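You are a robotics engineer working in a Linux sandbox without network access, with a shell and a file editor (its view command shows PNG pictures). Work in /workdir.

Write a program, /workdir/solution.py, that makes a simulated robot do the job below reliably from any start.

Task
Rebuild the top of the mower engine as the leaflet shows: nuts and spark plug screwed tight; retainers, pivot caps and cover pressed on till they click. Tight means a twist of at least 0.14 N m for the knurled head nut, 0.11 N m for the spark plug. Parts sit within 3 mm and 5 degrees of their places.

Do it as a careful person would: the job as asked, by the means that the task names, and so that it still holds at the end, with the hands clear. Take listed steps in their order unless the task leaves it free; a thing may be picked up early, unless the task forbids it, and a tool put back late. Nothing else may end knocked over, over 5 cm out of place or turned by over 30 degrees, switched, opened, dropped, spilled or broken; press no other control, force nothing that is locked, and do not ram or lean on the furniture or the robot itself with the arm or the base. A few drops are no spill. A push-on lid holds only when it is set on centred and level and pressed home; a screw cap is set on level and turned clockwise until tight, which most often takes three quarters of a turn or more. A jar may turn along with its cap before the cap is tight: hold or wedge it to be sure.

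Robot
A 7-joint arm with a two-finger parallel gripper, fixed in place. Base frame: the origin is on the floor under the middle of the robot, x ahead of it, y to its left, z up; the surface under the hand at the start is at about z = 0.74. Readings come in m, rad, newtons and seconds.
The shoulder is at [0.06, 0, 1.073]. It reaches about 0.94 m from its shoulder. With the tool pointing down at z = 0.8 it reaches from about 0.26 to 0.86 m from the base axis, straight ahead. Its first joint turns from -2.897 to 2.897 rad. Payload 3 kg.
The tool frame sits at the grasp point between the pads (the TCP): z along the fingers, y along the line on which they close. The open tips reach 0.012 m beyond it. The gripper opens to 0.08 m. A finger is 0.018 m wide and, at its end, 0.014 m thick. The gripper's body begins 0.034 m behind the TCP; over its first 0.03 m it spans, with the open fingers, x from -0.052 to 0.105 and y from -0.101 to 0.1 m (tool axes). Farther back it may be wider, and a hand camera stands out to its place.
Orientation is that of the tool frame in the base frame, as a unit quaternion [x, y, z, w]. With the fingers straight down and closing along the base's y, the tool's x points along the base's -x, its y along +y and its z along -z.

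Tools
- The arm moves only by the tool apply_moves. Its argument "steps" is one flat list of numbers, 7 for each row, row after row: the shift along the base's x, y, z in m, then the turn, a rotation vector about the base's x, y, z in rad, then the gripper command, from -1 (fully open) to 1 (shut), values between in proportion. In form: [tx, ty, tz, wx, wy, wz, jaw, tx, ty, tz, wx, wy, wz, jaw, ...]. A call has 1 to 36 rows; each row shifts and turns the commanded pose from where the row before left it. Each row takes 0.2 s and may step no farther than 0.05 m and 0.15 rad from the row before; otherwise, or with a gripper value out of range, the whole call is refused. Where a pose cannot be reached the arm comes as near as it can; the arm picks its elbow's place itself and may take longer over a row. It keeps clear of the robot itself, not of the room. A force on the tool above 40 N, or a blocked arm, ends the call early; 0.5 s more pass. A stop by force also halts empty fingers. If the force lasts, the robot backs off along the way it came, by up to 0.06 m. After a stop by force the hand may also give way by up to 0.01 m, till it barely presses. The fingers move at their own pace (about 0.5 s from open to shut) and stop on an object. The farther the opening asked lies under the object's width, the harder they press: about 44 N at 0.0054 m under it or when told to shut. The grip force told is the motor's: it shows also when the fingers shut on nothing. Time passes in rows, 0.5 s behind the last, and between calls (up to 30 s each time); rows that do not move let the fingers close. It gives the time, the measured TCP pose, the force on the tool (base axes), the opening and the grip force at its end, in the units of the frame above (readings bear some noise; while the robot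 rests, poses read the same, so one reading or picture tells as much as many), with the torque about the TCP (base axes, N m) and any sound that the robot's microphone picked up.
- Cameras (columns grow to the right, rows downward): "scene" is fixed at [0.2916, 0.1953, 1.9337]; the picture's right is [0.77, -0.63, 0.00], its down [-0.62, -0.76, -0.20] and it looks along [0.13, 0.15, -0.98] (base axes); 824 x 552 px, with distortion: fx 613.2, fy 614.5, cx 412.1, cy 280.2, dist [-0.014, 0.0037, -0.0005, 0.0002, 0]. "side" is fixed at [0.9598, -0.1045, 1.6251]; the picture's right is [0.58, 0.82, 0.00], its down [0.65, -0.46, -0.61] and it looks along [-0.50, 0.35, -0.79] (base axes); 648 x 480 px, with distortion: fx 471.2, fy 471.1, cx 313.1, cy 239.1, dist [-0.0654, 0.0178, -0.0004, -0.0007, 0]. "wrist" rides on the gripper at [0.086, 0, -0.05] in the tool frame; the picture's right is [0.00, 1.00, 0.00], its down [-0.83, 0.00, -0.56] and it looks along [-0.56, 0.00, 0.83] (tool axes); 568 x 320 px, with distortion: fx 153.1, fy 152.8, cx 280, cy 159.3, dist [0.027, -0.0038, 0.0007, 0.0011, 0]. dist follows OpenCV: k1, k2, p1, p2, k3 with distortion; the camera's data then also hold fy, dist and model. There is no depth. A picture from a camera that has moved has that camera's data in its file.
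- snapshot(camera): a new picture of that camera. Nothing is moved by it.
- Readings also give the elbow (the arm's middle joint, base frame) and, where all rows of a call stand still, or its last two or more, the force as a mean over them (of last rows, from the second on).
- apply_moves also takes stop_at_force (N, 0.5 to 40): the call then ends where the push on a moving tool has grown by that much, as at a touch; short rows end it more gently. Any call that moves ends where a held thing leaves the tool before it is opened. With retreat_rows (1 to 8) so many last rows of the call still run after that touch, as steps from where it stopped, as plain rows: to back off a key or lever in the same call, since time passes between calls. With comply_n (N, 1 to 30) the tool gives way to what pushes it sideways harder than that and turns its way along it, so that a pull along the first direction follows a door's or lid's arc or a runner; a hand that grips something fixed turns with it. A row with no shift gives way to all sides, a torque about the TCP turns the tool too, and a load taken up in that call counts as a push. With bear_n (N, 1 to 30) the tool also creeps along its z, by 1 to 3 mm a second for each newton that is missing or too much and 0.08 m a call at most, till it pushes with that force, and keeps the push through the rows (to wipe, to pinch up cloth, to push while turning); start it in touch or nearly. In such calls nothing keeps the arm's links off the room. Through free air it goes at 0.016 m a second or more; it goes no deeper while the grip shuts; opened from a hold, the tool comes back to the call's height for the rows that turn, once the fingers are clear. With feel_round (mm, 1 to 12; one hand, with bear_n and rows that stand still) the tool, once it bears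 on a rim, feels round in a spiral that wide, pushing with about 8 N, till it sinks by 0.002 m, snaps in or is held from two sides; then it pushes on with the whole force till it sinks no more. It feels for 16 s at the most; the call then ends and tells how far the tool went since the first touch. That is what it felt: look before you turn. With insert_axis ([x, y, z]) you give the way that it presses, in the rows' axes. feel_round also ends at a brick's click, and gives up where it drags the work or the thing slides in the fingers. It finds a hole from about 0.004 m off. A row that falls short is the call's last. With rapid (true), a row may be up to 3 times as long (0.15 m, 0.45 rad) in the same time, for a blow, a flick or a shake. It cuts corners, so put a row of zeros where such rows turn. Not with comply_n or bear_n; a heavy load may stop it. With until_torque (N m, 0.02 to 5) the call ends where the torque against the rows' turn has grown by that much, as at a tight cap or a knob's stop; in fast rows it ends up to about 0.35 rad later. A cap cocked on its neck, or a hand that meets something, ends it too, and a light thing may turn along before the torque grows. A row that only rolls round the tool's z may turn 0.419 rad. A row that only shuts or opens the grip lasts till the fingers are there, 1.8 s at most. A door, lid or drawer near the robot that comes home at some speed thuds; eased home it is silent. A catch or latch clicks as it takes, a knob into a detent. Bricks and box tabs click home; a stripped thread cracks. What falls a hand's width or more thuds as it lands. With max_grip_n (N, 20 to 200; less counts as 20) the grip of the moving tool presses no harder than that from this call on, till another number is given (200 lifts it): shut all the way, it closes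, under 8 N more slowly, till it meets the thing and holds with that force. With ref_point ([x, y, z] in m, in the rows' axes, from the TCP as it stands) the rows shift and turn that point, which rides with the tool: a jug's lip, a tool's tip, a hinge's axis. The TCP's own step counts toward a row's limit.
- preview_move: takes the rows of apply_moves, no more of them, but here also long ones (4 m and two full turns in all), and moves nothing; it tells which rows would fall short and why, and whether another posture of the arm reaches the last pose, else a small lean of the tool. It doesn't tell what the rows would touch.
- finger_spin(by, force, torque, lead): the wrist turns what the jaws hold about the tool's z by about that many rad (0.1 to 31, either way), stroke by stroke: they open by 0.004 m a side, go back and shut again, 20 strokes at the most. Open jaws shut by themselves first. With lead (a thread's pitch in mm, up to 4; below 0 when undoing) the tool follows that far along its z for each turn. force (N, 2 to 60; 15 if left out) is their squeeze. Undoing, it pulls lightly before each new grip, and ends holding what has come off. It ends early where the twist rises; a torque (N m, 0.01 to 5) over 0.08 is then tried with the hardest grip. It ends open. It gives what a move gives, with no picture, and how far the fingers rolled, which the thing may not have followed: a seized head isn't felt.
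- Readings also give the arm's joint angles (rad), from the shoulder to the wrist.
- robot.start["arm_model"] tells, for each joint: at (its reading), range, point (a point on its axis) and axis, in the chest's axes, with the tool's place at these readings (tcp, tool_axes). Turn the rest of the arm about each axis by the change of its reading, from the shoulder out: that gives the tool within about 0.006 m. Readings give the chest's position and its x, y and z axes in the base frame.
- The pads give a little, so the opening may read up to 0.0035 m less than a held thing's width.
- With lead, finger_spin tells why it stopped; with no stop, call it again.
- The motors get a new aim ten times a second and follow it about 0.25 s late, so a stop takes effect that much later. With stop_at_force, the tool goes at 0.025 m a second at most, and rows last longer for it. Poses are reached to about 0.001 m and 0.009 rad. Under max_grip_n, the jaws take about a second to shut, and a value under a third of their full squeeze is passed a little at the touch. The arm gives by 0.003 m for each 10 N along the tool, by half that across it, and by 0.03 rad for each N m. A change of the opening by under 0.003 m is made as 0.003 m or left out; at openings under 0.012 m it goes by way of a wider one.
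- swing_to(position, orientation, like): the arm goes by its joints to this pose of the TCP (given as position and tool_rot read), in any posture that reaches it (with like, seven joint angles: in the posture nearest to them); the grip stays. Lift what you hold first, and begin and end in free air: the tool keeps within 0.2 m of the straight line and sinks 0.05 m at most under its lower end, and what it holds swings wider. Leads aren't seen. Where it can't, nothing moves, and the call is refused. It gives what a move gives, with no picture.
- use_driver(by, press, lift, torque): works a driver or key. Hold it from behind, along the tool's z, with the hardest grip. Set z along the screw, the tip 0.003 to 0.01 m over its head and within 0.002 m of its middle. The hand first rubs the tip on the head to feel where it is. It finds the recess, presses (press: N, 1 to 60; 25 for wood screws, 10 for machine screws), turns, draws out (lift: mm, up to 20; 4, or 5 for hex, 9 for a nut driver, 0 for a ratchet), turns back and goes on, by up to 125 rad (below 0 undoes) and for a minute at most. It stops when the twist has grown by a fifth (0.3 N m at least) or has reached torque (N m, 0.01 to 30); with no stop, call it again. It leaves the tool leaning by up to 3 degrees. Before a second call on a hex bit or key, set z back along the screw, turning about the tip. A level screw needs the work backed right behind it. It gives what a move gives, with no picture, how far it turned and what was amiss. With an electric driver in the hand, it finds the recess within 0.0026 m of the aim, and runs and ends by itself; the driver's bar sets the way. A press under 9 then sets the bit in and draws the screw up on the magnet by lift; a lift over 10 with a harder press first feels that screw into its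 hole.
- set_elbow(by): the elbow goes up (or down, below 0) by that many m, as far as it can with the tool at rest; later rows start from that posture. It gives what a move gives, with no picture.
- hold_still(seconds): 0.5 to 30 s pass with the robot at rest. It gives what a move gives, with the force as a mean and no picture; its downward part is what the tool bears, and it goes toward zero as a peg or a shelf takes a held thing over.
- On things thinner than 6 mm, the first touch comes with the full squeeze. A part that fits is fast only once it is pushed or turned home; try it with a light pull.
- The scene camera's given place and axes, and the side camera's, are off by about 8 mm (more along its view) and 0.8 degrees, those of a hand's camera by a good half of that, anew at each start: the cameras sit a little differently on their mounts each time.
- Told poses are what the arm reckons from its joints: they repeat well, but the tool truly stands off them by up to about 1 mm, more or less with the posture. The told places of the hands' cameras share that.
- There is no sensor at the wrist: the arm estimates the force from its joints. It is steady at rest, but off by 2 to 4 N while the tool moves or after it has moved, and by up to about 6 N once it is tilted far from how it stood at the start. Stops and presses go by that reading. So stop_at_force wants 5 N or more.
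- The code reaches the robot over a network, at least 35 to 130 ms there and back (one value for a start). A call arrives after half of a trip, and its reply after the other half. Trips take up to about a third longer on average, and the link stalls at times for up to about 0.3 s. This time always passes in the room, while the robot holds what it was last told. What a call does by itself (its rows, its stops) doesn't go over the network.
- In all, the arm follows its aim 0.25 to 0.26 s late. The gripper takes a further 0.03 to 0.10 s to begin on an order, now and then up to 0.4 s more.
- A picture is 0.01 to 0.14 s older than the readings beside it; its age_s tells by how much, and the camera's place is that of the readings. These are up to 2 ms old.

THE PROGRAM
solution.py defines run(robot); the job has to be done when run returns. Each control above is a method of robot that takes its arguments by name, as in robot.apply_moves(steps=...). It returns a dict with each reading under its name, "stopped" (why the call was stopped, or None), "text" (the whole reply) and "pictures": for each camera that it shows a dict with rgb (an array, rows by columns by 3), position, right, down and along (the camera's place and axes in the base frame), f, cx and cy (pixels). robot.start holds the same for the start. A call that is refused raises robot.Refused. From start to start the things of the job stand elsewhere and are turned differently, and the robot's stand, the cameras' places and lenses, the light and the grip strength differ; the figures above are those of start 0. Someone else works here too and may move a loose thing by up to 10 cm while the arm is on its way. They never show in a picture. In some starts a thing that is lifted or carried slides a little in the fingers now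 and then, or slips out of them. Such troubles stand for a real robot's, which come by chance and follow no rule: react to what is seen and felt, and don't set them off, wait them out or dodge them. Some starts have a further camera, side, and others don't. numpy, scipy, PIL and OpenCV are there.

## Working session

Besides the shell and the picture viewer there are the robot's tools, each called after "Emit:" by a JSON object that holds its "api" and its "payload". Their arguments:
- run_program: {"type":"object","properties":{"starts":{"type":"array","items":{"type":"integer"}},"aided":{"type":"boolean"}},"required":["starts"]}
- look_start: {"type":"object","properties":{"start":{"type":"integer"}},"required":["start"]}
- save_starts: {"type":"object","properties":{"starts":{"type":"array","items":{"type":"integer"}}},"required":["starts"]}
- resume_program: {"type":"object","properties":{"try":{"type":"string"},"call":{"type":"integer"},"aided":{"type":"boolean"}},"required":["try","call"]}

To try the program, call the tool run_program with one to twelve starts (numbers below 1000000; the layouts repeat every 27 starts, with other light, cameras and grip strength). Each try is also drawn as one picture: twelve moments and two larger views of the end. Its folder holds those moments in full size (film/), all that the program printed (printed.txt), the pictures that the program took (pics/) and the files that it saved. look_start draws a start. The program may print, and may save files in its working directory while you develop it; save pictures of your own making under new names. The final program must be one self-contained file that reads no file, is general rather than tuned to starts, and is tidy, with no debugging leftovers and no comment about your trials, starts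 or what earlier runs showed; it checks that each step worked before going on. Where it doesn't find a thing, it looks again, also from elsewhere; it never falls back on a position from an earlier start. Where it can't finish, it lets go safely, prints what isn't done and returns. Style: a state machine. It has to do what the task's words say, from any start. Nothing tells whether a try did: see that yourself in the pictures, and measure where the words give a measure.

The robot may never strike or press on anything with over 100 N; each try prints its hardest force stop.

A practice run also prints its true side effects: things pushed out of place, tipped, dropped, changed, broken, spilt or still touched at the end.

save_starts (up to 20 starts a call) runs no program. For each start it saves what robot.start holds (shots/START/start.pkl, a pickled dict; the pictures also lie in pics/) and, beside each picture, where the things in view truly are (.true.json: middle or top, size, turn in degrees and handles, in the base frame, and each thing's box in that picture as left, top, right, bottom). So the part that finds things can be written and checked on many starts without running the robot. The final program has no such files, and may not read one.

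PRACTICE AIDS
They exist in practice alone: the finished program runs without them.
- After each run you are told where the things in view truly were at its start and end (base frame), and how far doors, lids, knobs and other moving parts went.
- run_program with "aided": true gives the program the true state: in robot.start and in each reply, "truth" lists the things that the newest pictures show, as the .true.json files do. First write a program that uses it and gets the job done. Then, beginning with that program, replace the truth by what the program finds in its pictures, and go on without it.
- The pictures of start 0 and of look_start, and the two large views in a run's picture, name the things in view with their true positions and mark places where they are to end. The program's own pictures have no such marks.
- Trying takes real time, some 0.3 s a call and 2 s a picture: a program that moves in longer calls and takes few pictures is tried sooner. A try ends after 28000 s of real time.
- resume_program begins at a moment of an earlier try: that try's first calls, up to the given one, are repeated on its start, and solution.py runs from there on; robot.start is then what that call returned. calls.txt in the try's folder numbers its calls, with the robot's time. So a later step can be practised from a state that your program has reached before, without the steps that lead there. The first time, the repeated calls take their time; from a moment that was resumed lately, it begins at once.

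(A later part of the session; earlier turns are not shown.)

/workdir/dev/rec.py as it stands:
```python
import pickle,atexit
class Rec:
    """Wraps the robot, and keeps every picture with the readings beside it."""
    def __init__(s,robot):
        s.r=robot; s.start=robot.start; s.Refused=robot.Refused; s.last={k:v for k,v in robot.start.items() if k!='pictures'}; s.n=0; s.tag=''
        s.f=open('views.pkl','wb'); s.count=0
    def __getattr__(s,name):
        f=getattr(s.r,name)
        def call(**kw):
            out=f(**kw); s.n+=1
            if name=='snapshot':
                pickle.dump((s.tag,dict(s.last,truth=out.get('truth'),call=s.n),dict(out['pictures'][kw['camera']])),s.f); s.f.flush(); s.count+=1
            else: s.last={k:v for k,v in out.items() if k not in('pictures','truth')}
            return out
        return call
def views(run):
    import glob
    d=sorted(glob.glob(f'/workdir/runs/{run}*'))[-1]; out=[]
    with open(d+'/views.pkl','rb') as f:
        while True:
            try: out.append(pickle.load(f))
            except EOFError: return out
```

```bash
cd /workdir; for n in 015 016 017 020 021 022 023 024 025; do echo "=== $n"; tail -n +3 runs/${n}_start3/solution.py; cut -c1-210 runs/${n}_start3/printed.txt | grep -v '^  ' | head -22; done
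```

```text
=== 015
def pose(F,P,th,gap,y=10):
    z=np.array([np.cos(th),-np.sin(th)]); u=np.array([np.sin(th),np.cos(th)])
    t=np.array(P)-12*z+gap/2*u
    R=Rot.from_euler('z',F[3])*Rot.from_euler('y',-(np.pi/2-th))*tool(np.pi/2)
    return at(F,t[0],y,t[1]),R,gap
def run(robot):
    a=A(robot,1); a.p,a.R,_=pose(ENG,(-48,43.8),0,1.5)
    a.move(pose(ENG,(-51.3,50),0,1.5,9.1)[0],step=.004)
    a.move(pose(ENG,(-51.3,20),0,1.5,9.1)[0],step=.002,stop_at_force=5); a.snap('j'); a.snap('j','side')
    if a.last['stopped']: return
    a.grip(10); a.snap('k')
    a.move(pose(ENG,(-75,20),0,1.5,9.1)[0],step=.004); a.snap('l'); a.snap('l','side')
    a.rel(z=130)
    a.jaw=-1
    R=tool(HEAD[3]+np.pi/2-np.pi)
    a.move(at(HEAD,0,10,270),R); a.move(at(HEAD,0,10,70))
    a.move(at(HEAD,0,10,13.5),step=.01,stop_at_force=8)
    a.grip(max_grip_n=200)
    a.rel(z=30,step=.01)
    a.move(np.r_[a.p[:2],1.05]); a.snap('held')
    R=tool(ENG[3]+np.pi/2-np.pi)
    R=tool(ENG[3]+np.pi*1.5-2*np.pi)
    print(a.last['joint angles'])
    a.move(at(ENG,0,10,150),tool(D(-20))); a.move(at(ENG,0,10,150),R);print(a.last['joint angles'])
1 move [0.4105, 0.5015, 0.9506] [-0.2 -0.2  0.1] [ 1 -3 -2] F [1.9, 0.7, -1.5] T [-0.1, 0.04, -0.03] gap 0.0008 42.9 t 39.4  
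2 move [0.4108, 0.5013, 0.9202] [ 0.1 -0.4 -0.3] [ 1 -3 -2] F [1.7, 0.2, 0.5] T [-0.05, 0.11, 0.12] gap 0.0008 43.5 t 43.2  
5 grip [0.4108, 0.5014, 0.9203] [ 0.1 -0.3 -0.2] [ 1 -3 -2] F [1.8, 0.2, 0.7] T [-0.07, 0.08, 0.11] gap 0.0096 0.1 t 44.3  
7 move [0.3941, 0.5183, 0.9202] [ 0.2 -0.1 -0.3] [ 1 -3 -2] F [1.7, -0.7, 0.9] T [0.0, 0.21, 0.12] gap 0.0096 0.1 t 46.4  
10 move [0.3939, 0.5182, 1.0506] [ 0.  -0.2  0.1] [ 1 -3 -2] F [1.6, 0.7, -0.3] T [-0.05, 0.08, 0.09] gap 0.0096 0.2 t 47.9  
11 move [0.1685, 0.5294, 1.044] [ 0.5 -0.3  0. ] [ 4  3 -2] F [0.7, 0.9, 1.0] T [0.01, 0.17, 0.17] gap 0.0798 0.1 t 51.0  
12 move [0.1684, 0.5292, 0.8446] [ 0.4 -0.5  0.6] [4 3 0] F [0.3, 0.8, 0.6] T [-0.02, 0.16, 0.05] gap 0.0798 0.0 t 52.8  
13 move [0.1683, 0.5292, 0.7883] [ 0.3 -0.5  0.8] [2 2 0] F [1.1, 1.4, 1.0] T [-0.11, 0.25, -0.19] gap 0.0798 0.1 t 55.8  
14 grip [0.1682, 0.529, 0.7884] [ 0.2 -0.7  0.9] [ 2  2 -2] F [0.3, 1.7, 1.1] T [0.45, 0.36, -0.13] gap 0.06 43.1 t 56.8  
15 move [0.1678, 0.529, 0.8176] [-0.2 -0.7  0.1] [-1  4  0] F [0.5, 2.0, -7.5] T [-0.24, 0.17, -0.08] gap 0.0598 42.4 t 58.4  
16 move [0.1684, 0.5289, 1.05] [ 0.4 -0.8  0. ] [-1  4 -2] F [0.9, 0.6, -7.5] T [0.02, 0.21, 0.01] gap 0.0598 43.0 t 60.5  
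[1.496, -0.002, -0.127, 2.126, 0.003, 1.018, 1.011]
18 move [0.4571, 0.4567, 1.0505] [ 0.9 -1.   0.8] [ 0  0 -1] F [0.7, 1.1, -7.3] T [-0.15, 0.21, -0.14] gap 0.0598 42.7 t 62.7  
19 move [0.4569, 0.456, 1.0498] [ 0.7 -1.7  0.1] [  6   0 402] F [0.6, 1.9, -6.0] T [-0.09, 0.21, -0.06] gap 0.0598 43.0 t 66.9  {'out of reach, approached as far as the arm can': 'row 13 (row 13: joint 2, 7 at
[1.85, 1.684, -2.056, 1.775, 1.597, 2.068, 2.063]
=== 016
def run(robot):
    a=A(robot,1); a.p=at(ENG,0,10,150); a.R=tool(D(-20))
    a.move(a.p,tool(D(100))); a.move(a.p,tool(ENG[3]+1.5*np.pi)); print(a.last['joint angles'])
    a.move(at(ENG,0,10,44+34+13.5+6),step=.01); a.snap('over')
    a.move(at(ENG,0,10,35.5+13.5-3),step=.003,stop_at_force=9); a.snap('on')
    a.grip(80); a.rel(z=70); a.snap('after')
    a.move(at(TOP,0,10,80),tool(D(120))); a.snap('top')
    a.move(at(TOP,0,0,80),tool(D(45))); a.snap('top')
    N=np.array([.539,.266,.74,0]); a.jaw=1-36/40
    a.move(at(N,0,0,280)); a.move(at(N,0,0,50)); a.snap('nut')
    a.move(at(N,0,0,17),step=.01); a.grip(max_grip_n=200); a.snap('held')
    a.move(at(N,0,0,280)); a.snap('held')
1 move [0.4565, 0.4571, 1.0505] [ 0.3 -0.6  0.8] [-1 -4  0] F [1.5, 1.0, -6.7] T [-0.05, 0.23, -0.04] gap 0.0598 42.9 t 66.8  
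2 move [0.4567, 0.4574, 1.0511] [ 0.5 -0.3  1.4] [-3  1  0] F [0.0, 1.9, -6.7] T [-0.22, 0.11, 0.08] gap 0.0598 43.1 t 70.8  
[0.911, 0.19, -0.058, 1.874, 0.01, 1.079, -3.081]
3 move [0.4565, 0.4573, 0.9983] [ 0.3 -0.4  1.1] [-4 -2 -3] F [0.2, 1.4, -6.2] T [-0.14, 0.18, 0.07] gap 0.0598 42.4 t 72.8  
5 move [0.4568, 0.4574, 0.9498] [ 0.6 -0.3  4.1] [-6 -2  0] F [0.4, 1.6, -4.2] T [-0.03, 0.03, 0.04] gap 0.0598 42.9 t 77.8 stopped in row 19: the force on the tool changed by as much  
7 grip [0.4568, 0.4575, 0.95] [0.  0.1 0.2] [-3 -3  0] F [0.3, 1.1, 0.7] T [0.0, 0.12, 0.01] gap 0.0798 0.0 t 78.8  
8 move [0.4571, 0.457, 1.0197] [ 0.3 -0.4 -0.1] [-3 -3  0] F [0.4, 1.2, -0.6] T [-0.12, 0.34, 0.03] gap 0.0798 0.0 t 79.9  
10 move [0.4571, 0.457, 1.0157] [ 0.9 -0.7  0.5] [-1  5 -2] F [0.7, 0.9, 0.4] T [0.03, 0.18, -0.06] gap 0.0798 0.0 t 83.6  
12 move [0.4495, 0.4501, 1.0159] [ 0.3 -0.5  0.7] [ 6  0 -1] F [0.5, 1.3, 0.2] T [0.01, 0.28, 0.06] gap 0.0798 0.1 t 86.4  
14 move [0.5393, 0.2651, 1.0209] [ 0.3 -0.9  0.9] [6 0 0] F [0.1, 2.5, 1.0] T [-0.21, 0.05, -0.02] gap 0.036 0.0 t 88.2  
15 move [0.5397, 0.266, 0.7904] [0.7 0.  0.4] [4 2 0] F [0.2, 0.3, 0.6] T [0.09, 0.32, -0.21] gap 0.036 0.1 t 90.2  
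17 move [0.5399, 0.2662, 0.7577] [0.9 0.2 0.7] [4 2 0] F [1.2, 1.2, 1.3] T [0.0, 0.25, 0.06] gap 0.036 0.0 t 91.8  
18 grip [0.5399, 0.2663, 0.7577] [0.9 0.3 0.7] [4 0 0] F [1.1, 1.2, 1.2] T [0.01, 0.26, 0.06] gap 0.016 43.0 t 92.8  
20 move [0.5392, 0.2656, 1.0202] [ 0.2 -0.4  0.2] [4 2 0] F [0.4, 1.4, 0.4] T [-0.09, 0.09, -0.08] gap 0.016 42.5 t 94.9  
=== 017
def run(robot):
    a=A(robot,1); a.p=np.array([.539,.266,1.02]); a.R=tool(D(45))
    a.move(at(TOP,-48,-33,80),tool(D(150)))
    a.move(at(TOP,-48,-33,17.5+14),step=.01); a.snap('over')
    a.move(at(TOP,-48,-33,17.5),step=.002,stop_at_force=5); a.snap('on')
    print('nut bottom above head',(a.last['position'][2]-TOP[2])*1000-17.5)
    for k in range(1,9):
        a.move(a.p,tool(D(150-25*k)),bear_n=5,until_torque=.2,tag='turn %d'%k)
        if a.last['stopped']: break
    a.snap('turned')
    a.call('finger_spin',by=12,lead=1.25,torque=.2); a.snap('spun')
1 move [0.3932, 0.4603, 1.0161] [ 1.3 -0.7  0.9] [-1  4 -5] F [1.3, 1.1, -0.3] T [-0.04, 0.25, 0.04] gap 0.016 42.5 t 98.6  
2 move [0.3936, 0.4604, 0.9675] [ 1.7 -0.6  0.8] [-1  2 -5] F [0.5, 2.1, 0.5] T [-0.17, 0.24, 0.03] gap 0.016 43.3 t 100.3  
4 move [0.3932, 0.4603, 0.9614] [ 1.3 -0.7  8.7] [-1  2 -5] F [0.7, 2.0, 0.7] T [-0.15, 0.27, 0.04] gap 0.016 43.2 t 102.1 stopped in row 6: the force on the tool changed by as much a 
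nut bottom above head 8.700000000000003
6 turn 1 [0.3924, 0.4614, 0.961] [-0.8  1.1 -0.4] [1 2 6] F [-0.4, 1.5, 5.7] T [0.0, 0.17, 0.01] gap 0.016 42.8 t 103.7  
7 turn 2 [0.3925, 0.4614, 0.9609] [-0.7  1.1 -0.5] [1 4 4] F [0.5, 0.8, 3.9] T [-0.05, 0.23, 0.06] gap 0.016 43.1 t 105.3  
8 turn 3 [0.3926, 0.4614, 0.9608] [-0.6  1.1 -0.6] [ 3  2 -2] F [0.9, 2.3, 4.5] T [-0.03, 0.29, 0.05] gap 0.016 42.9 t 106.9  
9 turn 4 [0.3927, 0.4613, 0.9607] [-0.5  1.  -0.7] [4 0 1] F [-0.1, 2.9, 4.7] T [-0.14, 0.23, 0.02] gap 0.016 43.1 t 108.4  
10 turn 5 [0.3927, 0.4613, 0.9606] [-0.5  1.  -0.8] [ 4 -1  3] F [0.8, 3.0, 5.0] T [-0.2, 0.3, 0.04] gap 0.016 43.0 t 110.4  
11 turn 6 [0.3927, 0.4612, 0.9606] [-0.5  0.9 -0.8] [ 4 -4  0] F [0.5, 4.1, 5.6] T [-0.23, 0.48, -0.02] gap 0.016 43.0 t 112.0  
12 turn 7 [0.3927, 0.4611, 0.9605] [-0.5  0.8 -0.9] [ 3 -3  1] F [-0.8, 4.0, 4.9] T [-0.1, 0.14, -0.19] gap 0.016 42.8 t 113.5  
13 turn 8 [0.3927, 0.461, 0.9601] [-0.5  0.7 -1.3] [  2  -5 225] F [0.6, 2.0, 0.2] T [0.09, 0.22, 0.07] gap 0.016 43.4 t 114.7 stopped in row 4: the torque grew by the amount asked; the c 
15 finger_spin [0.3926, 0.461, 0.958] [-0.1  0.  -2.1] [ -5  -7 781] F [1.2, 2.6, 0.3] T [-0.2, 0.2, -0.05] gap 0.0264 0.1 t 161.6  {'fingers rolled': 12.008, 'strokes': 5}
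=== 020
def run(robot):
    a=A(robot,1); a.rep=lambda tag: None
    R0=a.R
    for k in range(30):
        a.move(a.p,Rot.from_euler('z',-.04)*a.R,still=2,tag='turn')
        L=a.last; print(k,round((Rot.from_quat(L['tool_rot'])*a.R.inv()).as_rotvec()[2]*1000),L['wrist_torque'][2],L['finger_gap'],L['text'].split('\n')[-1][:60] if 'sound' in L['text'] else '',end=' | ')
    a.snap('end')
0 6 0.08 0.0168  | 1 1 0.04 0.0168  | 2 7 0.01 0.0168  | 3 3 0.02 0.0168  | 4 4 0.02 0.0168  | 5 6 -0.02 0.0168  | 6 6 -0.01 0.0168  | 7 4 -0.17 0.0168  | 8 8 0.04 0.0168  | 9 10 -0.05 0.0168  | 10 7 0.01 0.017
=== 021
def run(robot):
    a=A(robot,1); a.grip(28); a.rel(z=70); a.fix()
    N=np.array([.514,.223,.74,0]); a.jaw=1-30/40
    a.move(at(N,0,0,280),tool(D(45))); a.move(at(N,0,0,50)); a.fix()
    a.move(at(N,0,0,18),step=.01); a.grip(max_grip_n=200); a.snap('held')
    a.move(at(N,0,0,280))
    y0=ENG[3]+D(10.6+55)+np.pi/2-np.pi/2
    for off in (3,2,1):
        a.move(at(TOP,48+off,33,60),tool(y0)); a.move(at(TOP,48+off,33,18+13),step=.01); a.fix(); a.move(at(TOP,48+off,33,18+11),step=.01)
        a.move(at(TOP,48+off,33,18),step=.002,stop_at_force=5); z=a.p[2]
        a.raw([[0,0,0,0,0,-.16,1]]*12,bear_n=5); a.snap('on')
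        a.raw([[0,0,.001,0,0,0,1]]*5+[[0,0,0,0,0,0,1]]*2)
        if a.last['ft_force'][2]<-4: break
    a.raw([[0,0,-.001,0,0,0,1]]*3+[[0,0,0,0,0,0,1]]*2)
    for k in range(23):
        a.stroke(1.92,24,-.0005 if k<10 else 0)
    a.snap('end')
1 grip [0.3917, 0.4607, 0.9581] [0. 0. 0.] [-2  0 -8] F [0.4, 1.0, 0.9] T [0.01, 0.07, 0.06] gap 0.0276 0.1 t 338.7  
2 move [0.3915, 0.4609, 1.0286] [-0.2  0.2  0.5] [ 0  0 -8] F [-0.2, 0.6, 0.3] T [0.04, 0.03, 0.05] gap 0.0276 0.1 t 339.8  
3 move [0.5144, 0.2225, 1.0195] [ 0.4 -0.5 -0.5] [5 4 3] F [-0.5, 2.1, 1.2] T [-0.22, 0.11, -0.06] gap 0.0308 0.0 t 341.8  
4 move [0.5143, 0.2231, 0.79] [0.3 0.1 0. ] [5 4 2] F [-0.8, 0.8, 0.1] T [0.0, -0.1, -0.08] gap 0.0308 0.0 t 343.8  
5 move [0.5143, 0.2227, 0.7586] [ 0.3 -0.3  0.6] [0 0 0] F [-0.3, 2.3, 1.5] T [-0.25, 0.04, -0.06] gap 0.0308 0.0 t 345.3  
6 grip [0.5143, 0.2228, 0.7582] [ 0.3 -0.2  0.2] [0 0 0] F [-0.4, 1.9, 1.2] T [-0.22, 0.03, -0.06] gap 0.017 43.3 t 346.3  
8 move [0.5136, 0.2229, 1.0201] [-0.4 -0.1  0.1] [0 0 0] F [0.4, 1.6, -0.1] T [-0.1, -0.03, -0.09] gap 0.017 43.1 t 348.3  
9 move [0.5084, 0.4384, 0.9956] [-0.2  0.3  0.4] [-2  0  1] F [0.2, 1.3, -0.4] T [0.05, 0.07, -0.08] gap 0.017 43.2 t 350.2  
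10 move [0.5087, 0.4378, 0.9662] [ 0.1 -0.3 -0. ] [-2  0  1] F [0.3, 1.6, 0.3] T [-0.17, 0.04, -0.04] gap 0.017 42.8 t 351.6  
11 move [0.5081, 0.4389, 0.9642] [-0.5  0.8 -0. ] [0 0 0] F [-0.1, 1.2, 1.0] T [-0.16, 0.02, -0.07] gap 0.017 42.9 t 352.6  
12 move [0.5078, 0.4402, 0.9615] [-0.8  2.1  8.3] [ 2 -2  0] F [-1.4, 3.6, -1.4] T [-0.05, -0.07, -0.01] gap 0.0168 42.9 t 353.7 stopped in row 3: the force on the tool changed by as much a 
13 raw [0.5069, 0.4417, 0.9609] [-0.9  1.5 -0.6] [ 11  15 117] F [1.8, -1.2, 1.6] T [-0.16, 0.13, -0.02] gap 0.016 43.2 t 356.8 stopped in row 12: the force on the tool passed its limit at 
15 raw [0.507, 0.4417, 0.9609] [-0.8  1.5 -5.6] [ 11  15 117] F [3.4, 0.7, -8.8] T [-0.09, 0.04, -0.01] gap 0.016 43.0 t 358.9  
16 raw [0.507, 0.4417, 0.9609] [-0.8  1.5 -2.6] [ 11  15 117] F [1.9, -0.7, -3.0] T [-0.15, 0.06, -0.02] gap 0.016 42.4 t 360.4  
[-0.02 0.06 z26.8 F1.2 g17.0]  [-0.10 0.00 z25.9 F0.9 g16.0]  [0.08 0.01 z26.3 F2.2 g16.8]  [-0.06 -0.01 z25.8 F0.8 g16.0]  [-0.05 -0.07 z25.0 F0.2 g16.8]  [-0.14 -0.02 z24.6 F1.9 g16.0]  [0.02 0.01 z24.0 F0.9 
=== 022
def nut(a,N,x,y,y0,ang):
    a.jaw=1-30/40
    a.move(at(N,0,0,280),tool(D(45))); a.move(at(N,0,0,50)); a.fix()
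    a.move(at(N,0,0,18),step=.01); a.grip(max_grip_n=200)
    a.move(at(N,0,0,280))
    a.move(at(TOP,x,y,60),tool(y0)); a.move(at(TOP,x,y,18+13),step=.01); a.fix(); a.move(at(TOP,x,y,18+11),step=.01)
    a.move(at(TOP,x,y,18),step=.002,stop_at_force=5)
    a.raw([[0,0,.001,0,0,0,1]]*3+[[0,0,0,0,0,0,1]]*2)
    a.raw([[0,0,-.001,0,0,0,1]]*3+[[0,0,0,0,0,0,1]]*2)
    a.raw([[0,0,-.0001,0,0,-ang/12,1]]*12)
    a.raw([[0,0,.001,0,0,0,1]]*3+[[0,0,0,0,0,0,1]]*2)
    a.raw([[0,0,-.001,0,0,0,1]]*3+[[0,0,0,0,0,0,1]]*2)
    for k in range(int(42/ang)):
        a.stroke(ang,24,-ang*.00024 if k*ang<14 else 0)
    print(); a.grip(26); a.rel(z=70); a.fix()
def run(robot):
    a=A(robot,1); a.grip(26); a.rel(z=70); a.fix()
    nut(a,np.array([.553,.21,.74,0]),48,-33,D(170),3.6)
    nut(a,np.array([.703,-.018,.74,0]),-48,33,ENG[3]+D(-10.6+55+180),1.92)
    a.move(at(TOP,0,0,130),tool(D(45))); a.snap('top')
    a.call('swing_to',position=[.45,.205,.95],orientation=[float(v) for v in tool(D(-34+180)).as_quat()]); print(a.last['joint angles'])
1 grip [0.5067, 0.4434, 0.9593] [ 0.  -0.1 -0.1] [-3  0  2] F [-0.1, 1.3, -0.3] T [-0.14, -0.12, -0.05] gap 0.0258 0.1 t 477.9  
2 move [0.5062, 0.4422, 1.0278] [-0.5 -1.3 -1.6] [ -6   8 -17] F [1.2, 1.3, -0.2] T [0.0, 0.11, -0.05] gap 0.0258 0.1 t 479.0  
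3 move [0.5529, 0.2098, 1.0201] [-0.1 -0.2  0.1] [-2 -1  3] F [0.3, 2.3, 0.0] T [-0.18, 0.21, 0.02] gap 0.0298 0.0 t 483.0  
4 move [0.5526, 0.2099, 0.7898] [-0.4 -0.1 -0.2] [-2 -1  2] F [0.5, 1.3, 0.3] T [-0.21, 0.19, 0.06] gap 0.0298 0.0 t 484.9  
5 move [0.5531, 0.2103, 0.7586] [0.1 0.3 0.6] [0 0 0] F [0.4, 0.4, 0.4] T [-0.13, -0.05, 0.13] gap 0.0298 0.0 t 486.5  
6 grip [0.5531, 0.2103, 0.7586] [0.1 0.3 0.6] [0 0 0] F [0.0, 0.3, 0.2] T [-0.12, -0.07, 0.14] gap 0.017 43.3 t 487.7  
7 move [0.5527, 0.2098, 1.0208] [-0.3 -0.2  0.8] [0 0 0] F [-0.1, 1.6, -0.8] T [0.01, 0.08, -0.03] gap 0.017 43.1 t 489.6  
8 move [0.4598, 0.3942, 0.9966] [-0.2  0.8  1.4] [-6  1  2] F [0.1, 1.3, 0.6] T [-0.12, 0.04, 0.06] gap 0.017 43.2 t 493.8  
9 move [0.4601, 0.3944, 0.9674] [0.1 1.  1.2] [-6  1  0] F [-0.4, 1.6, -0.6] T [0.03, 0.01, 0.15] gap 0.017 43.1 t 495.1  
10 move [0.4603, 0.3934, 0.9641] [ 0.3  0.  -0.1] [0 0 0] F [0.2, 1.0, 0.9] T [0.07, 0.1, 0.14] gap 0.017 42.4 t 496.1  
11 move [0.4599, 0.3934, 0.9613] [-0.1  0.   8.1] [0 0 0] F [0.6, 1.6, 1.1] T [0.05, 0.12, 0.16] gap 0.017 42.9 t 497.4 stopped in row 3: F changed by as much as was asked; aim now lies on the row's line, as fa
12 raw [0.4599, 0.3936, 0.9646] [0.  0.2 0.3] [0 0 0] F [-0.2, 2.0, -0.4] T [0.06, 0.01, 0.0] gap 0.017 43.2 t 498.9  
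13 raw [0.4597, 0.3935, 0.9619] [-0.2  0.1  0.6] [0 0 0] F [-0.2, 1.7, 0.4] T [0.12, 0.0, 0.0] gap 0.017 43.7 t 500.5  
14 raw [0.461, 0.393, 0.9607] [ 1.1 -0.4  0.6] [-3 -2  1] F [3.5, 1.3, 0.3] T [-0.09, 0.2, -0.03] gap 0.017 42.4 t 503.5  
15 raw [0.461, 0.393, 0.9607] [ 1.1 -0.4 -2.4] [-3 -2  1] F [4.7, 2.2, -4.1] T [-0.06, 0.19, -0.03] gap 0.017 43.2 t 505.0  
16 raw [0.461, 0.393, 0.9607] [ 1.1 -0.4  0.6] [-3 -2  1] F [3.6, 1.4, 0.4] T [-0.1, 0.21, -0.02] gap 0.017 42.8 t 506.6  
[-0.02 -0.11 z23.2 F0.3 g16.0]  [0.00 0.02 z22.6 F0.3 g17.2]  [0.07 0.01 z22.8 F3.1 g16.0]  [-0.04 -0.03 z20.9 F0.1 g17.0]  [0.05 0.00 z20.5 F-2.4 g16.0]  [-0.10 -0.11 z21.0 F0.6 g17.0]  [-0.06 0.06 z20.8 F1.6 
17 grip [0.46, 0.3933, 0.9566] [ 0.1 -0.1 -0. ] [-1  4 -4] F [0.6, 1.1, 0.9] T [-0.12, 0.2, 0.06] gap 0.0262 0.0 t 577.9  
18 move [0.4603, 0.3928, 1.0269] [ 0.4 -0.6  0.3] [ 1  3 -2] F [0.0, 1.1, 0.8] T [-0.07, 0.1, 0.01] gap 0.0262 0.1 t 579.0  
19 move [0.7029, -0.0177, 1.0196] [-0.1  0.3 -0.4] [ 3 -3  2] F [0.3, 1.7, 1.2] T [-0.09, 0.12, -0.14] gap 0.0302 0.0 t 582.2  
20 move [0.7034, -0.0167, 0.79] [0.4 1.3 0. ] [ 2 -4  2] F [1.4, 1.6, 0.9] T [-0.25, 0.18, 0.0] gap 0.0302 0.1 t 584.1  
21 move [0.7028, -0.0186, 0.7582] [-0.2 -0.6  0.2] [0 0 0] F [1.4, 1.0, 1.4] T [-0.08, 0.17, 0.0] gap 0.0302 0.0 t 585.7  
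=== 023
def run(robot):
    a=A(robot); a.jaw=1-30/40
    PL=np.array([.45,.205,.74,D(-34)])
    a.move(at(PL,0,0,300),tool(D(60))); a.move(at(PL,0,0,200),tool(D(-34),D(0))); print(a.last['joint angles'])
    a.move(at(PL,0,0,60),tool(D(-34),D(0)));a.snap('pre')
    # tool x towards the thread: yaw+180
    a.move(at(PL,0,0,200),tool(D(60)));a.move(at(PL,0,0,200),tool(D(146))); a.move(at(PL,0,0,200),tool(D(146),D(-35))); print(a.last['joint angles'])
    a.move(at(PL,-8,0,50)); a.fix(); a.snap('pre')
    a.move(at(PL,-8,0,16.5),step=.005,stop_at_force=6); a.grip(max_grip_n=200); a.snap('held')
    a.move(at(PL,-8,0,300)); a.snap('held')
    a.move(at(PL,-8,0,330),tool(D(45)))
    a.move(at(TOP,0,-34,130),tool(D(45),D(20)));print(a.last['joint angles'])
    a.move(at(TOP,0,-34,80),tool(D(45),D(55)));print(a.last['joint angles']); a.snap('over'); a.snap('over','side')
1 move [0.4494, 0.2056, 1.0391] [-0.6  0.6 -0.9] [ 4 -2  4] F [0.3, 1.1, 1.2] T [0.01, 0.19, -0.09] gap 0.0302 0.0 t 582.4  
2 move [0.4499, 0.2059, 0.9396] [-0.1  0.9 -0.4] [-3  3 -3] F [0.9, 1.3, 1.1] T [-0.08, 0.18, 0.0] gap 0.0302 0.1 t 585.6  
[1.108, -0.127, -0.632, 2.571, -0.122, 0.679, 1.173]
3 move [0.4497, 0.2061, 0.7999] [-0.3  1.1 -0.1] [-2  1 -1] F [0.3, 1.2, 1.1] T [0.04, 0.17, 0.06] gap 0.0302 0.0 t 587.1  
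5 move [0.4492, 0.2054, 0.9398] [-0.8  0.4 -0.2] [ 1 -2  0] F [0.5, 0.5, 0.0] T [-0.05, 0.21, 0.04] gap 0.0302 0.1 t 590.4  
6 move [0.4491, 0.2062, 0.9402] [-0.9  1.2  0.2] [1 2 3] F [0.6, 0.8, 1.2] T [0.09, 0.19, -0.15] gap 0.0302 0.1 t 593.3  
7 move [0.45, 0.2062, 0.9401] [0.  1.2 0.1] [ 2 -4  3] F [1.2, 1.6, 0.8] T [-0.14, 0.34, 0.02] gap 0.0302 0.0 t 595.1  
[0.97, -0.131, -0.368, 2.635, -1.098, 0.698, -1.052]
8 move [0.4428, 0.2107, 0.7903] [-0.6  1.2  0.3] [ 2 -4  3] F [1.1, -0.4, 2.2] T [0.08, 0.35, 0.12] gap 0.0302 0.0 t 596.7  
10 move [0.4434, 0.2088, 0.7564] [ 0.  -0.7 -0.1] [0 0 0] F [-0.1, 1.4, 1.3] T [-0.21, -0.02, -0.05] gap 0.0302 0.1 t 598.9  
11 grip [0.4434, 0.2087, 0.7566] [ 0.  -0.8  0.1] [0 0 0] F [0.1, 1.2, 1.6] T [-0.22, -0.02, -0.05] gap 0.021 42.8 t 599.9  
13 move [0.4434, 0.2089, 1.0404] [ 0.  -0.6  0.4] [-2  3  2] F [1.0, 0.6, 0.0] T [-0.15, 0.18, -0.01] gap 0.021 43.2 t 602.1  
15 move [0.4435, 0.2086, 1.0693] [ 0.1 -0.9 -0.7] [4 0 0] F [1.2, 1.5, 0.9] T [-0.14, 0.17, 0.12] gap 0.021 42.9 t 605.7  
16 move [0.4251, 0.4263, 1.064] [-0.1 -0.2 -1.2] [7 2 1] F [-0.8, -0.2, -0.4] T [0.06, 0.11, 0.11] gap 0.021 43.0 t 607.6  
[1.04, -0.098, -0.175, 2.318, -0.068, 0.567, 0.129]
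17 move [0.4253, 0.4255, 1.0139] [ 0.1 -1.  -1.3] [ 6 -2  2] F [-0.5, -0.7, 1.3] T [-0.1, 0.28, 0.2] gap 0.021 42.5 t 611.8  
[2.354, -0.883, -1.524, 2.449, -2.248, 0.656, 1.6]
=== 024
def run(robot):
    a=A(robot,1)
    a.rel(-4.5,-3.5,-30,step=.01); a.snap('over')
    a.rel(z=-20,step=.002,stop_at_force=5); a.snap('in'); print('tip above head',(a.last['position'][2]-.0079-.035-TOP[2])*1000)
    a.raw([[0,0,0,0,0,-.1,1]]*4,ref_point=[.0047,.0045,0]); a.fix(); a.snap('turned')
    a.raw([[0,0,.001,0,0,0,1]]*3+[[0,0,0,0,0,0,1]]*2)
    a.raw([[0,0,-.001,0,0,0,1]]*3+[[0,0,0,0,0,0,1]]*2)
    a.grip(34); a.snap('open')
    a.move(a.p-a.R.apply([0,0,.06])); a.snap('away')
1 move [0.4212, 0.422, 0.9844] [0.6 0.  0.4] [-2  0 -2] F [-0.8, 0.1, 1.4] T [-0.09, 0.18, 0.11] gap 0.021 42.9 t 613.5  
3 move [0.4206, 0.4226, 0.9705] [0.  0.6 6.5] [0 0 0] F [-0.5, -0.5, 3.0] T [-0.02, 0.18, 0.31] gap 0.021 42.8 t 616.0 stopped in row 9: F changed by as much as was asked; aim now lies on the row's line, as far
tip above head -7.600000000000051
5 raw [0.4192, 0.4248, 0.9705] [-1.4  2.2  0. ] [0 3 1] F [-1.2, 3.2, 2.1] T [-0.1, 0.25, 0.32] gap 0.0212 43.2 t 617.4  
7 raw [0.4192, 0.4248, 0.9705] [ 0.  0. -3.] [-3  4 -1] F [-0.6, 2.4, -6.5] T [-0.09, 0.31, 0.33] gap 0.021 42.8 t 619.0  
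8 raw [0.4192, 0.4248, 0.9705] [0. 0. 0.] [0 0 0] F [0.3, 0.2, 1.8] T [-0.12, 0.25, 0.29] gap 0.021 43.1 t 620.6  
9 grip [0.4194, 0.4247, 0.9705] [ 0.2 -0.1  0. ] [0 0 0] F [0.9, -0.7, 1.8] T [-0.11, 0.24, 0.3] gap 0.034 0.0 t 621.6  
11 move [0.3744, 0.4057, 1.0048] [ 0.7 -0.3  0. ] [0 0 0] F [0.7, 0.2, 2.0] T [-0.14, 0.29, 0.08] gap 0.034 0.1 t 622.8  
=== 025
def run(robot):
    a=A(robot); a.rel(z=80)
    R=tool(D(170)); H=TOP+[.0006,0,0,0]
    a.call('swing_to',position=[float(v) for v in at(H,0,-34,130)],orientation=[float(v) for v in R.as_quat()],like=[.8,.1,0,2,0,1,-2.1]); print(a.last['joint angles'])
    a.jaw=1-24/40; a.move(at(H,0,-34,80),R); a.fix()
    a.move(at(H,0,-34,25+12),R,step=.01,stop_at_force=8); a.snap('on')
    a.grip(max_grip_n=200)
    a.raw([[0,0,0,0,0,-.3,1]]*12)
    for k in range(7): a.stroke(3.6,20,0)
    print(); a.grip(30); a.move(at(H,0,-34,14+12),step=.003,stop_at_force=6); a.snap('hex')
    a.raw([[0,0,0,0,0,.3,a.jaw]]*6); a.grip()
    for k in range(14):
        a.move(a.p,Rot.from_euler('z',-.1)*a.R,still=1,tag='turn')
1 move [0.3742, 0.4054, 1.0849] [-0.3 -0.2  0.2] [0 0 0] F [-0.3, 0.6, -0.1] T [-0.06, 0.06, 0.13] gap 0.034 0.1 t 624.0  
2 swing_to [0.4262, 0.4269, 1.0652] [ 51.7  21.3 -19.5] [-1253  -146  2328] F [-0.1, 0.9, 1.5] T [-0.11, 0.27, -0.09] gap 0.034 0.0 t 630.0  
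[1.002, 0.047, -0.143, 2.026, 0.01, 1.065, -2.117]
3 move [0.4256, 0.4259, 1.0149] [-0.2 -0.6 -0.3] [-3 -6 -6] F [1.1, 1.7, 2.1] T [-0.19, 0.26, 0.06] gap 0.024 0.1 t 631.1  
4 move [0.4251, 0.4267, 0.9723] [-0.7  0.2  0.1] [1 6 2] F [0.7, 0.9, 1.7] T [-0.14, 0.29, 0.1] gap 0.024 0.1 t 633.6  
6 grip [0.4251, 0.4271, 0.9724] [-0.7  0.6  0.2] [3 6 2] F [0.8, 2.3, 1.7] T [-0.11, 0.28, 0.13] gap 0.011 43.1 t 634.6  
7 raw [0.4254, 0.427, 0.9718] [-0.4  0.5 -0.4] [-5 -3 -2] F [-0.2, 4.3, 1.2] T [-0.01, 0.21, 0.1] gap 0.011 42.9 t 637.6  
[0.10 0.02 z36.4 F2.2 g11.0]  [-0.13 -0.06 z36.5 F0.3 g11.0]  [-0.13 0.08 z36.2 F1.9 g11.0]  [-0.07 -0.02 z36.5 F1.5 g11.0]  [-0.15 -0.13 z36.5 F0.9 g11.0]  [-0.18 0.02 z37.0 F0.5 g11.0]  [0.08 0.03 z37.2 F0.0 
8 grip [0.4253, 0.4268, 0.9724] [-0.5  0.3  0.2] [-4 -5  3] F [1.0, 0.5, -0.3] T [-0.05, 0.11, 0.08] gap 0.03 0.1 t 683.6  
9 move [0.4256, 0.4269, 0.9616] [-0.2  0.4  0.4] [-4 -5  3] F [0.2, 1.3, 1.2] T [-0.09, -0.02, 0.07] gap 0.03 0.1 t 685.2  
11 raw [0.4254, 0.4269, 0.9619] [-0.4  0.4  0.7] [ 3  2 12] F [0.7, 0.5, 1.7] T [-0.03, 0.15, 0.0] gap 0.03 0.1 t 687.0  
12 grip [0.4252, 0.4271, 0.962] [-0.6  0.6  0.8] [3 2 1] F [-0.7, 1.4, 1.6] T [-0.05, 0.17, 0.09] gap 0.0196 43.2 t 688.0  
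13 turn [0.4253, 0.427, 0.9619] [-0.5  0.5  0.7] [ 4 -2 20] F [0.0, 3.4, 1.2] T [-0.04, 0.19, 0.59] gap 0.0204 43.0 t 688.9  
14 turn [0.4251, 0.4267, 0.9619] [-0.7  0.2  0.7] [ 4 -3 18] F [0.0, 1.3, 0.4] T [-0.01, 0.24, 0.52] gap 0.0212 43.4 t 689.9  
15 turn [0.425, 0.4266, 0.9618] [-0.8  0.1  0.6] [ 3 -3 11] F [0.9, 0.9, 0.8] T [0.09, 0.32, 0.4] gap 0.0214 42.9 t 690.9  
16 turn [0.425, 0.4267, 0.9618] [-0.8  0.2  0.6] [ 4 -5 13] F [-0.2, 1.1, 1.6] T [0.05, 0.15, 0.25] gap 0.0214 42.7 t 691.8  
17 turn [0.425, 0.4267, 0.9618] [-0.8  0.2  0.6] [ 4 -5  6] F [0.2, 0.7, 1.4] T [0.05, 0.12, 0.08] gap 0.0212 43.4 t 692.8  
18 turn [0.4249, 0.4267, 0.9618] [-0.9  0.2  0.6] [ 4 -5  2] F [-0.1, 1.1, 1.6] T [0.02, 0.2, 0.12] gap 0.0206 43.1 t 693.7  
19 turn [0.4248, 0.4269, 0.9619] [-1.   0.4  0.7] [ 3 -5 -1] F [-0.4, 1.1, 1.5] T [0.09, 0.13, 0.0] gap 0.0196 43.3 t 694.7  
20 turn [0.425, 0.4269, 0.9619] [-0.8  0.4  0.7] [ 3 -7 -3] F [1.4, 2.0, 3.9] T [-0.12, 0.27, -0.24] gap 0.0192 43.2 t 695.7  
21 turn [0.4248, 0.4268, 0.9619] [-1.   0.3  0.7] [  1 -10  14] F [1.4, 1.2, 0.5] T [-0.07, 0.26, 0.34] gap 0.0186 43.1 t 696.6  
22 turn [0.4246, 0.427, 0.9618] [-1.2  0.5  0.6] [ 4 -6 23] F [-2.1, 1.7, 1.6] T [-0.15, 0.13, 0.78] gap 0.019 43.2 t 697.6  
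```

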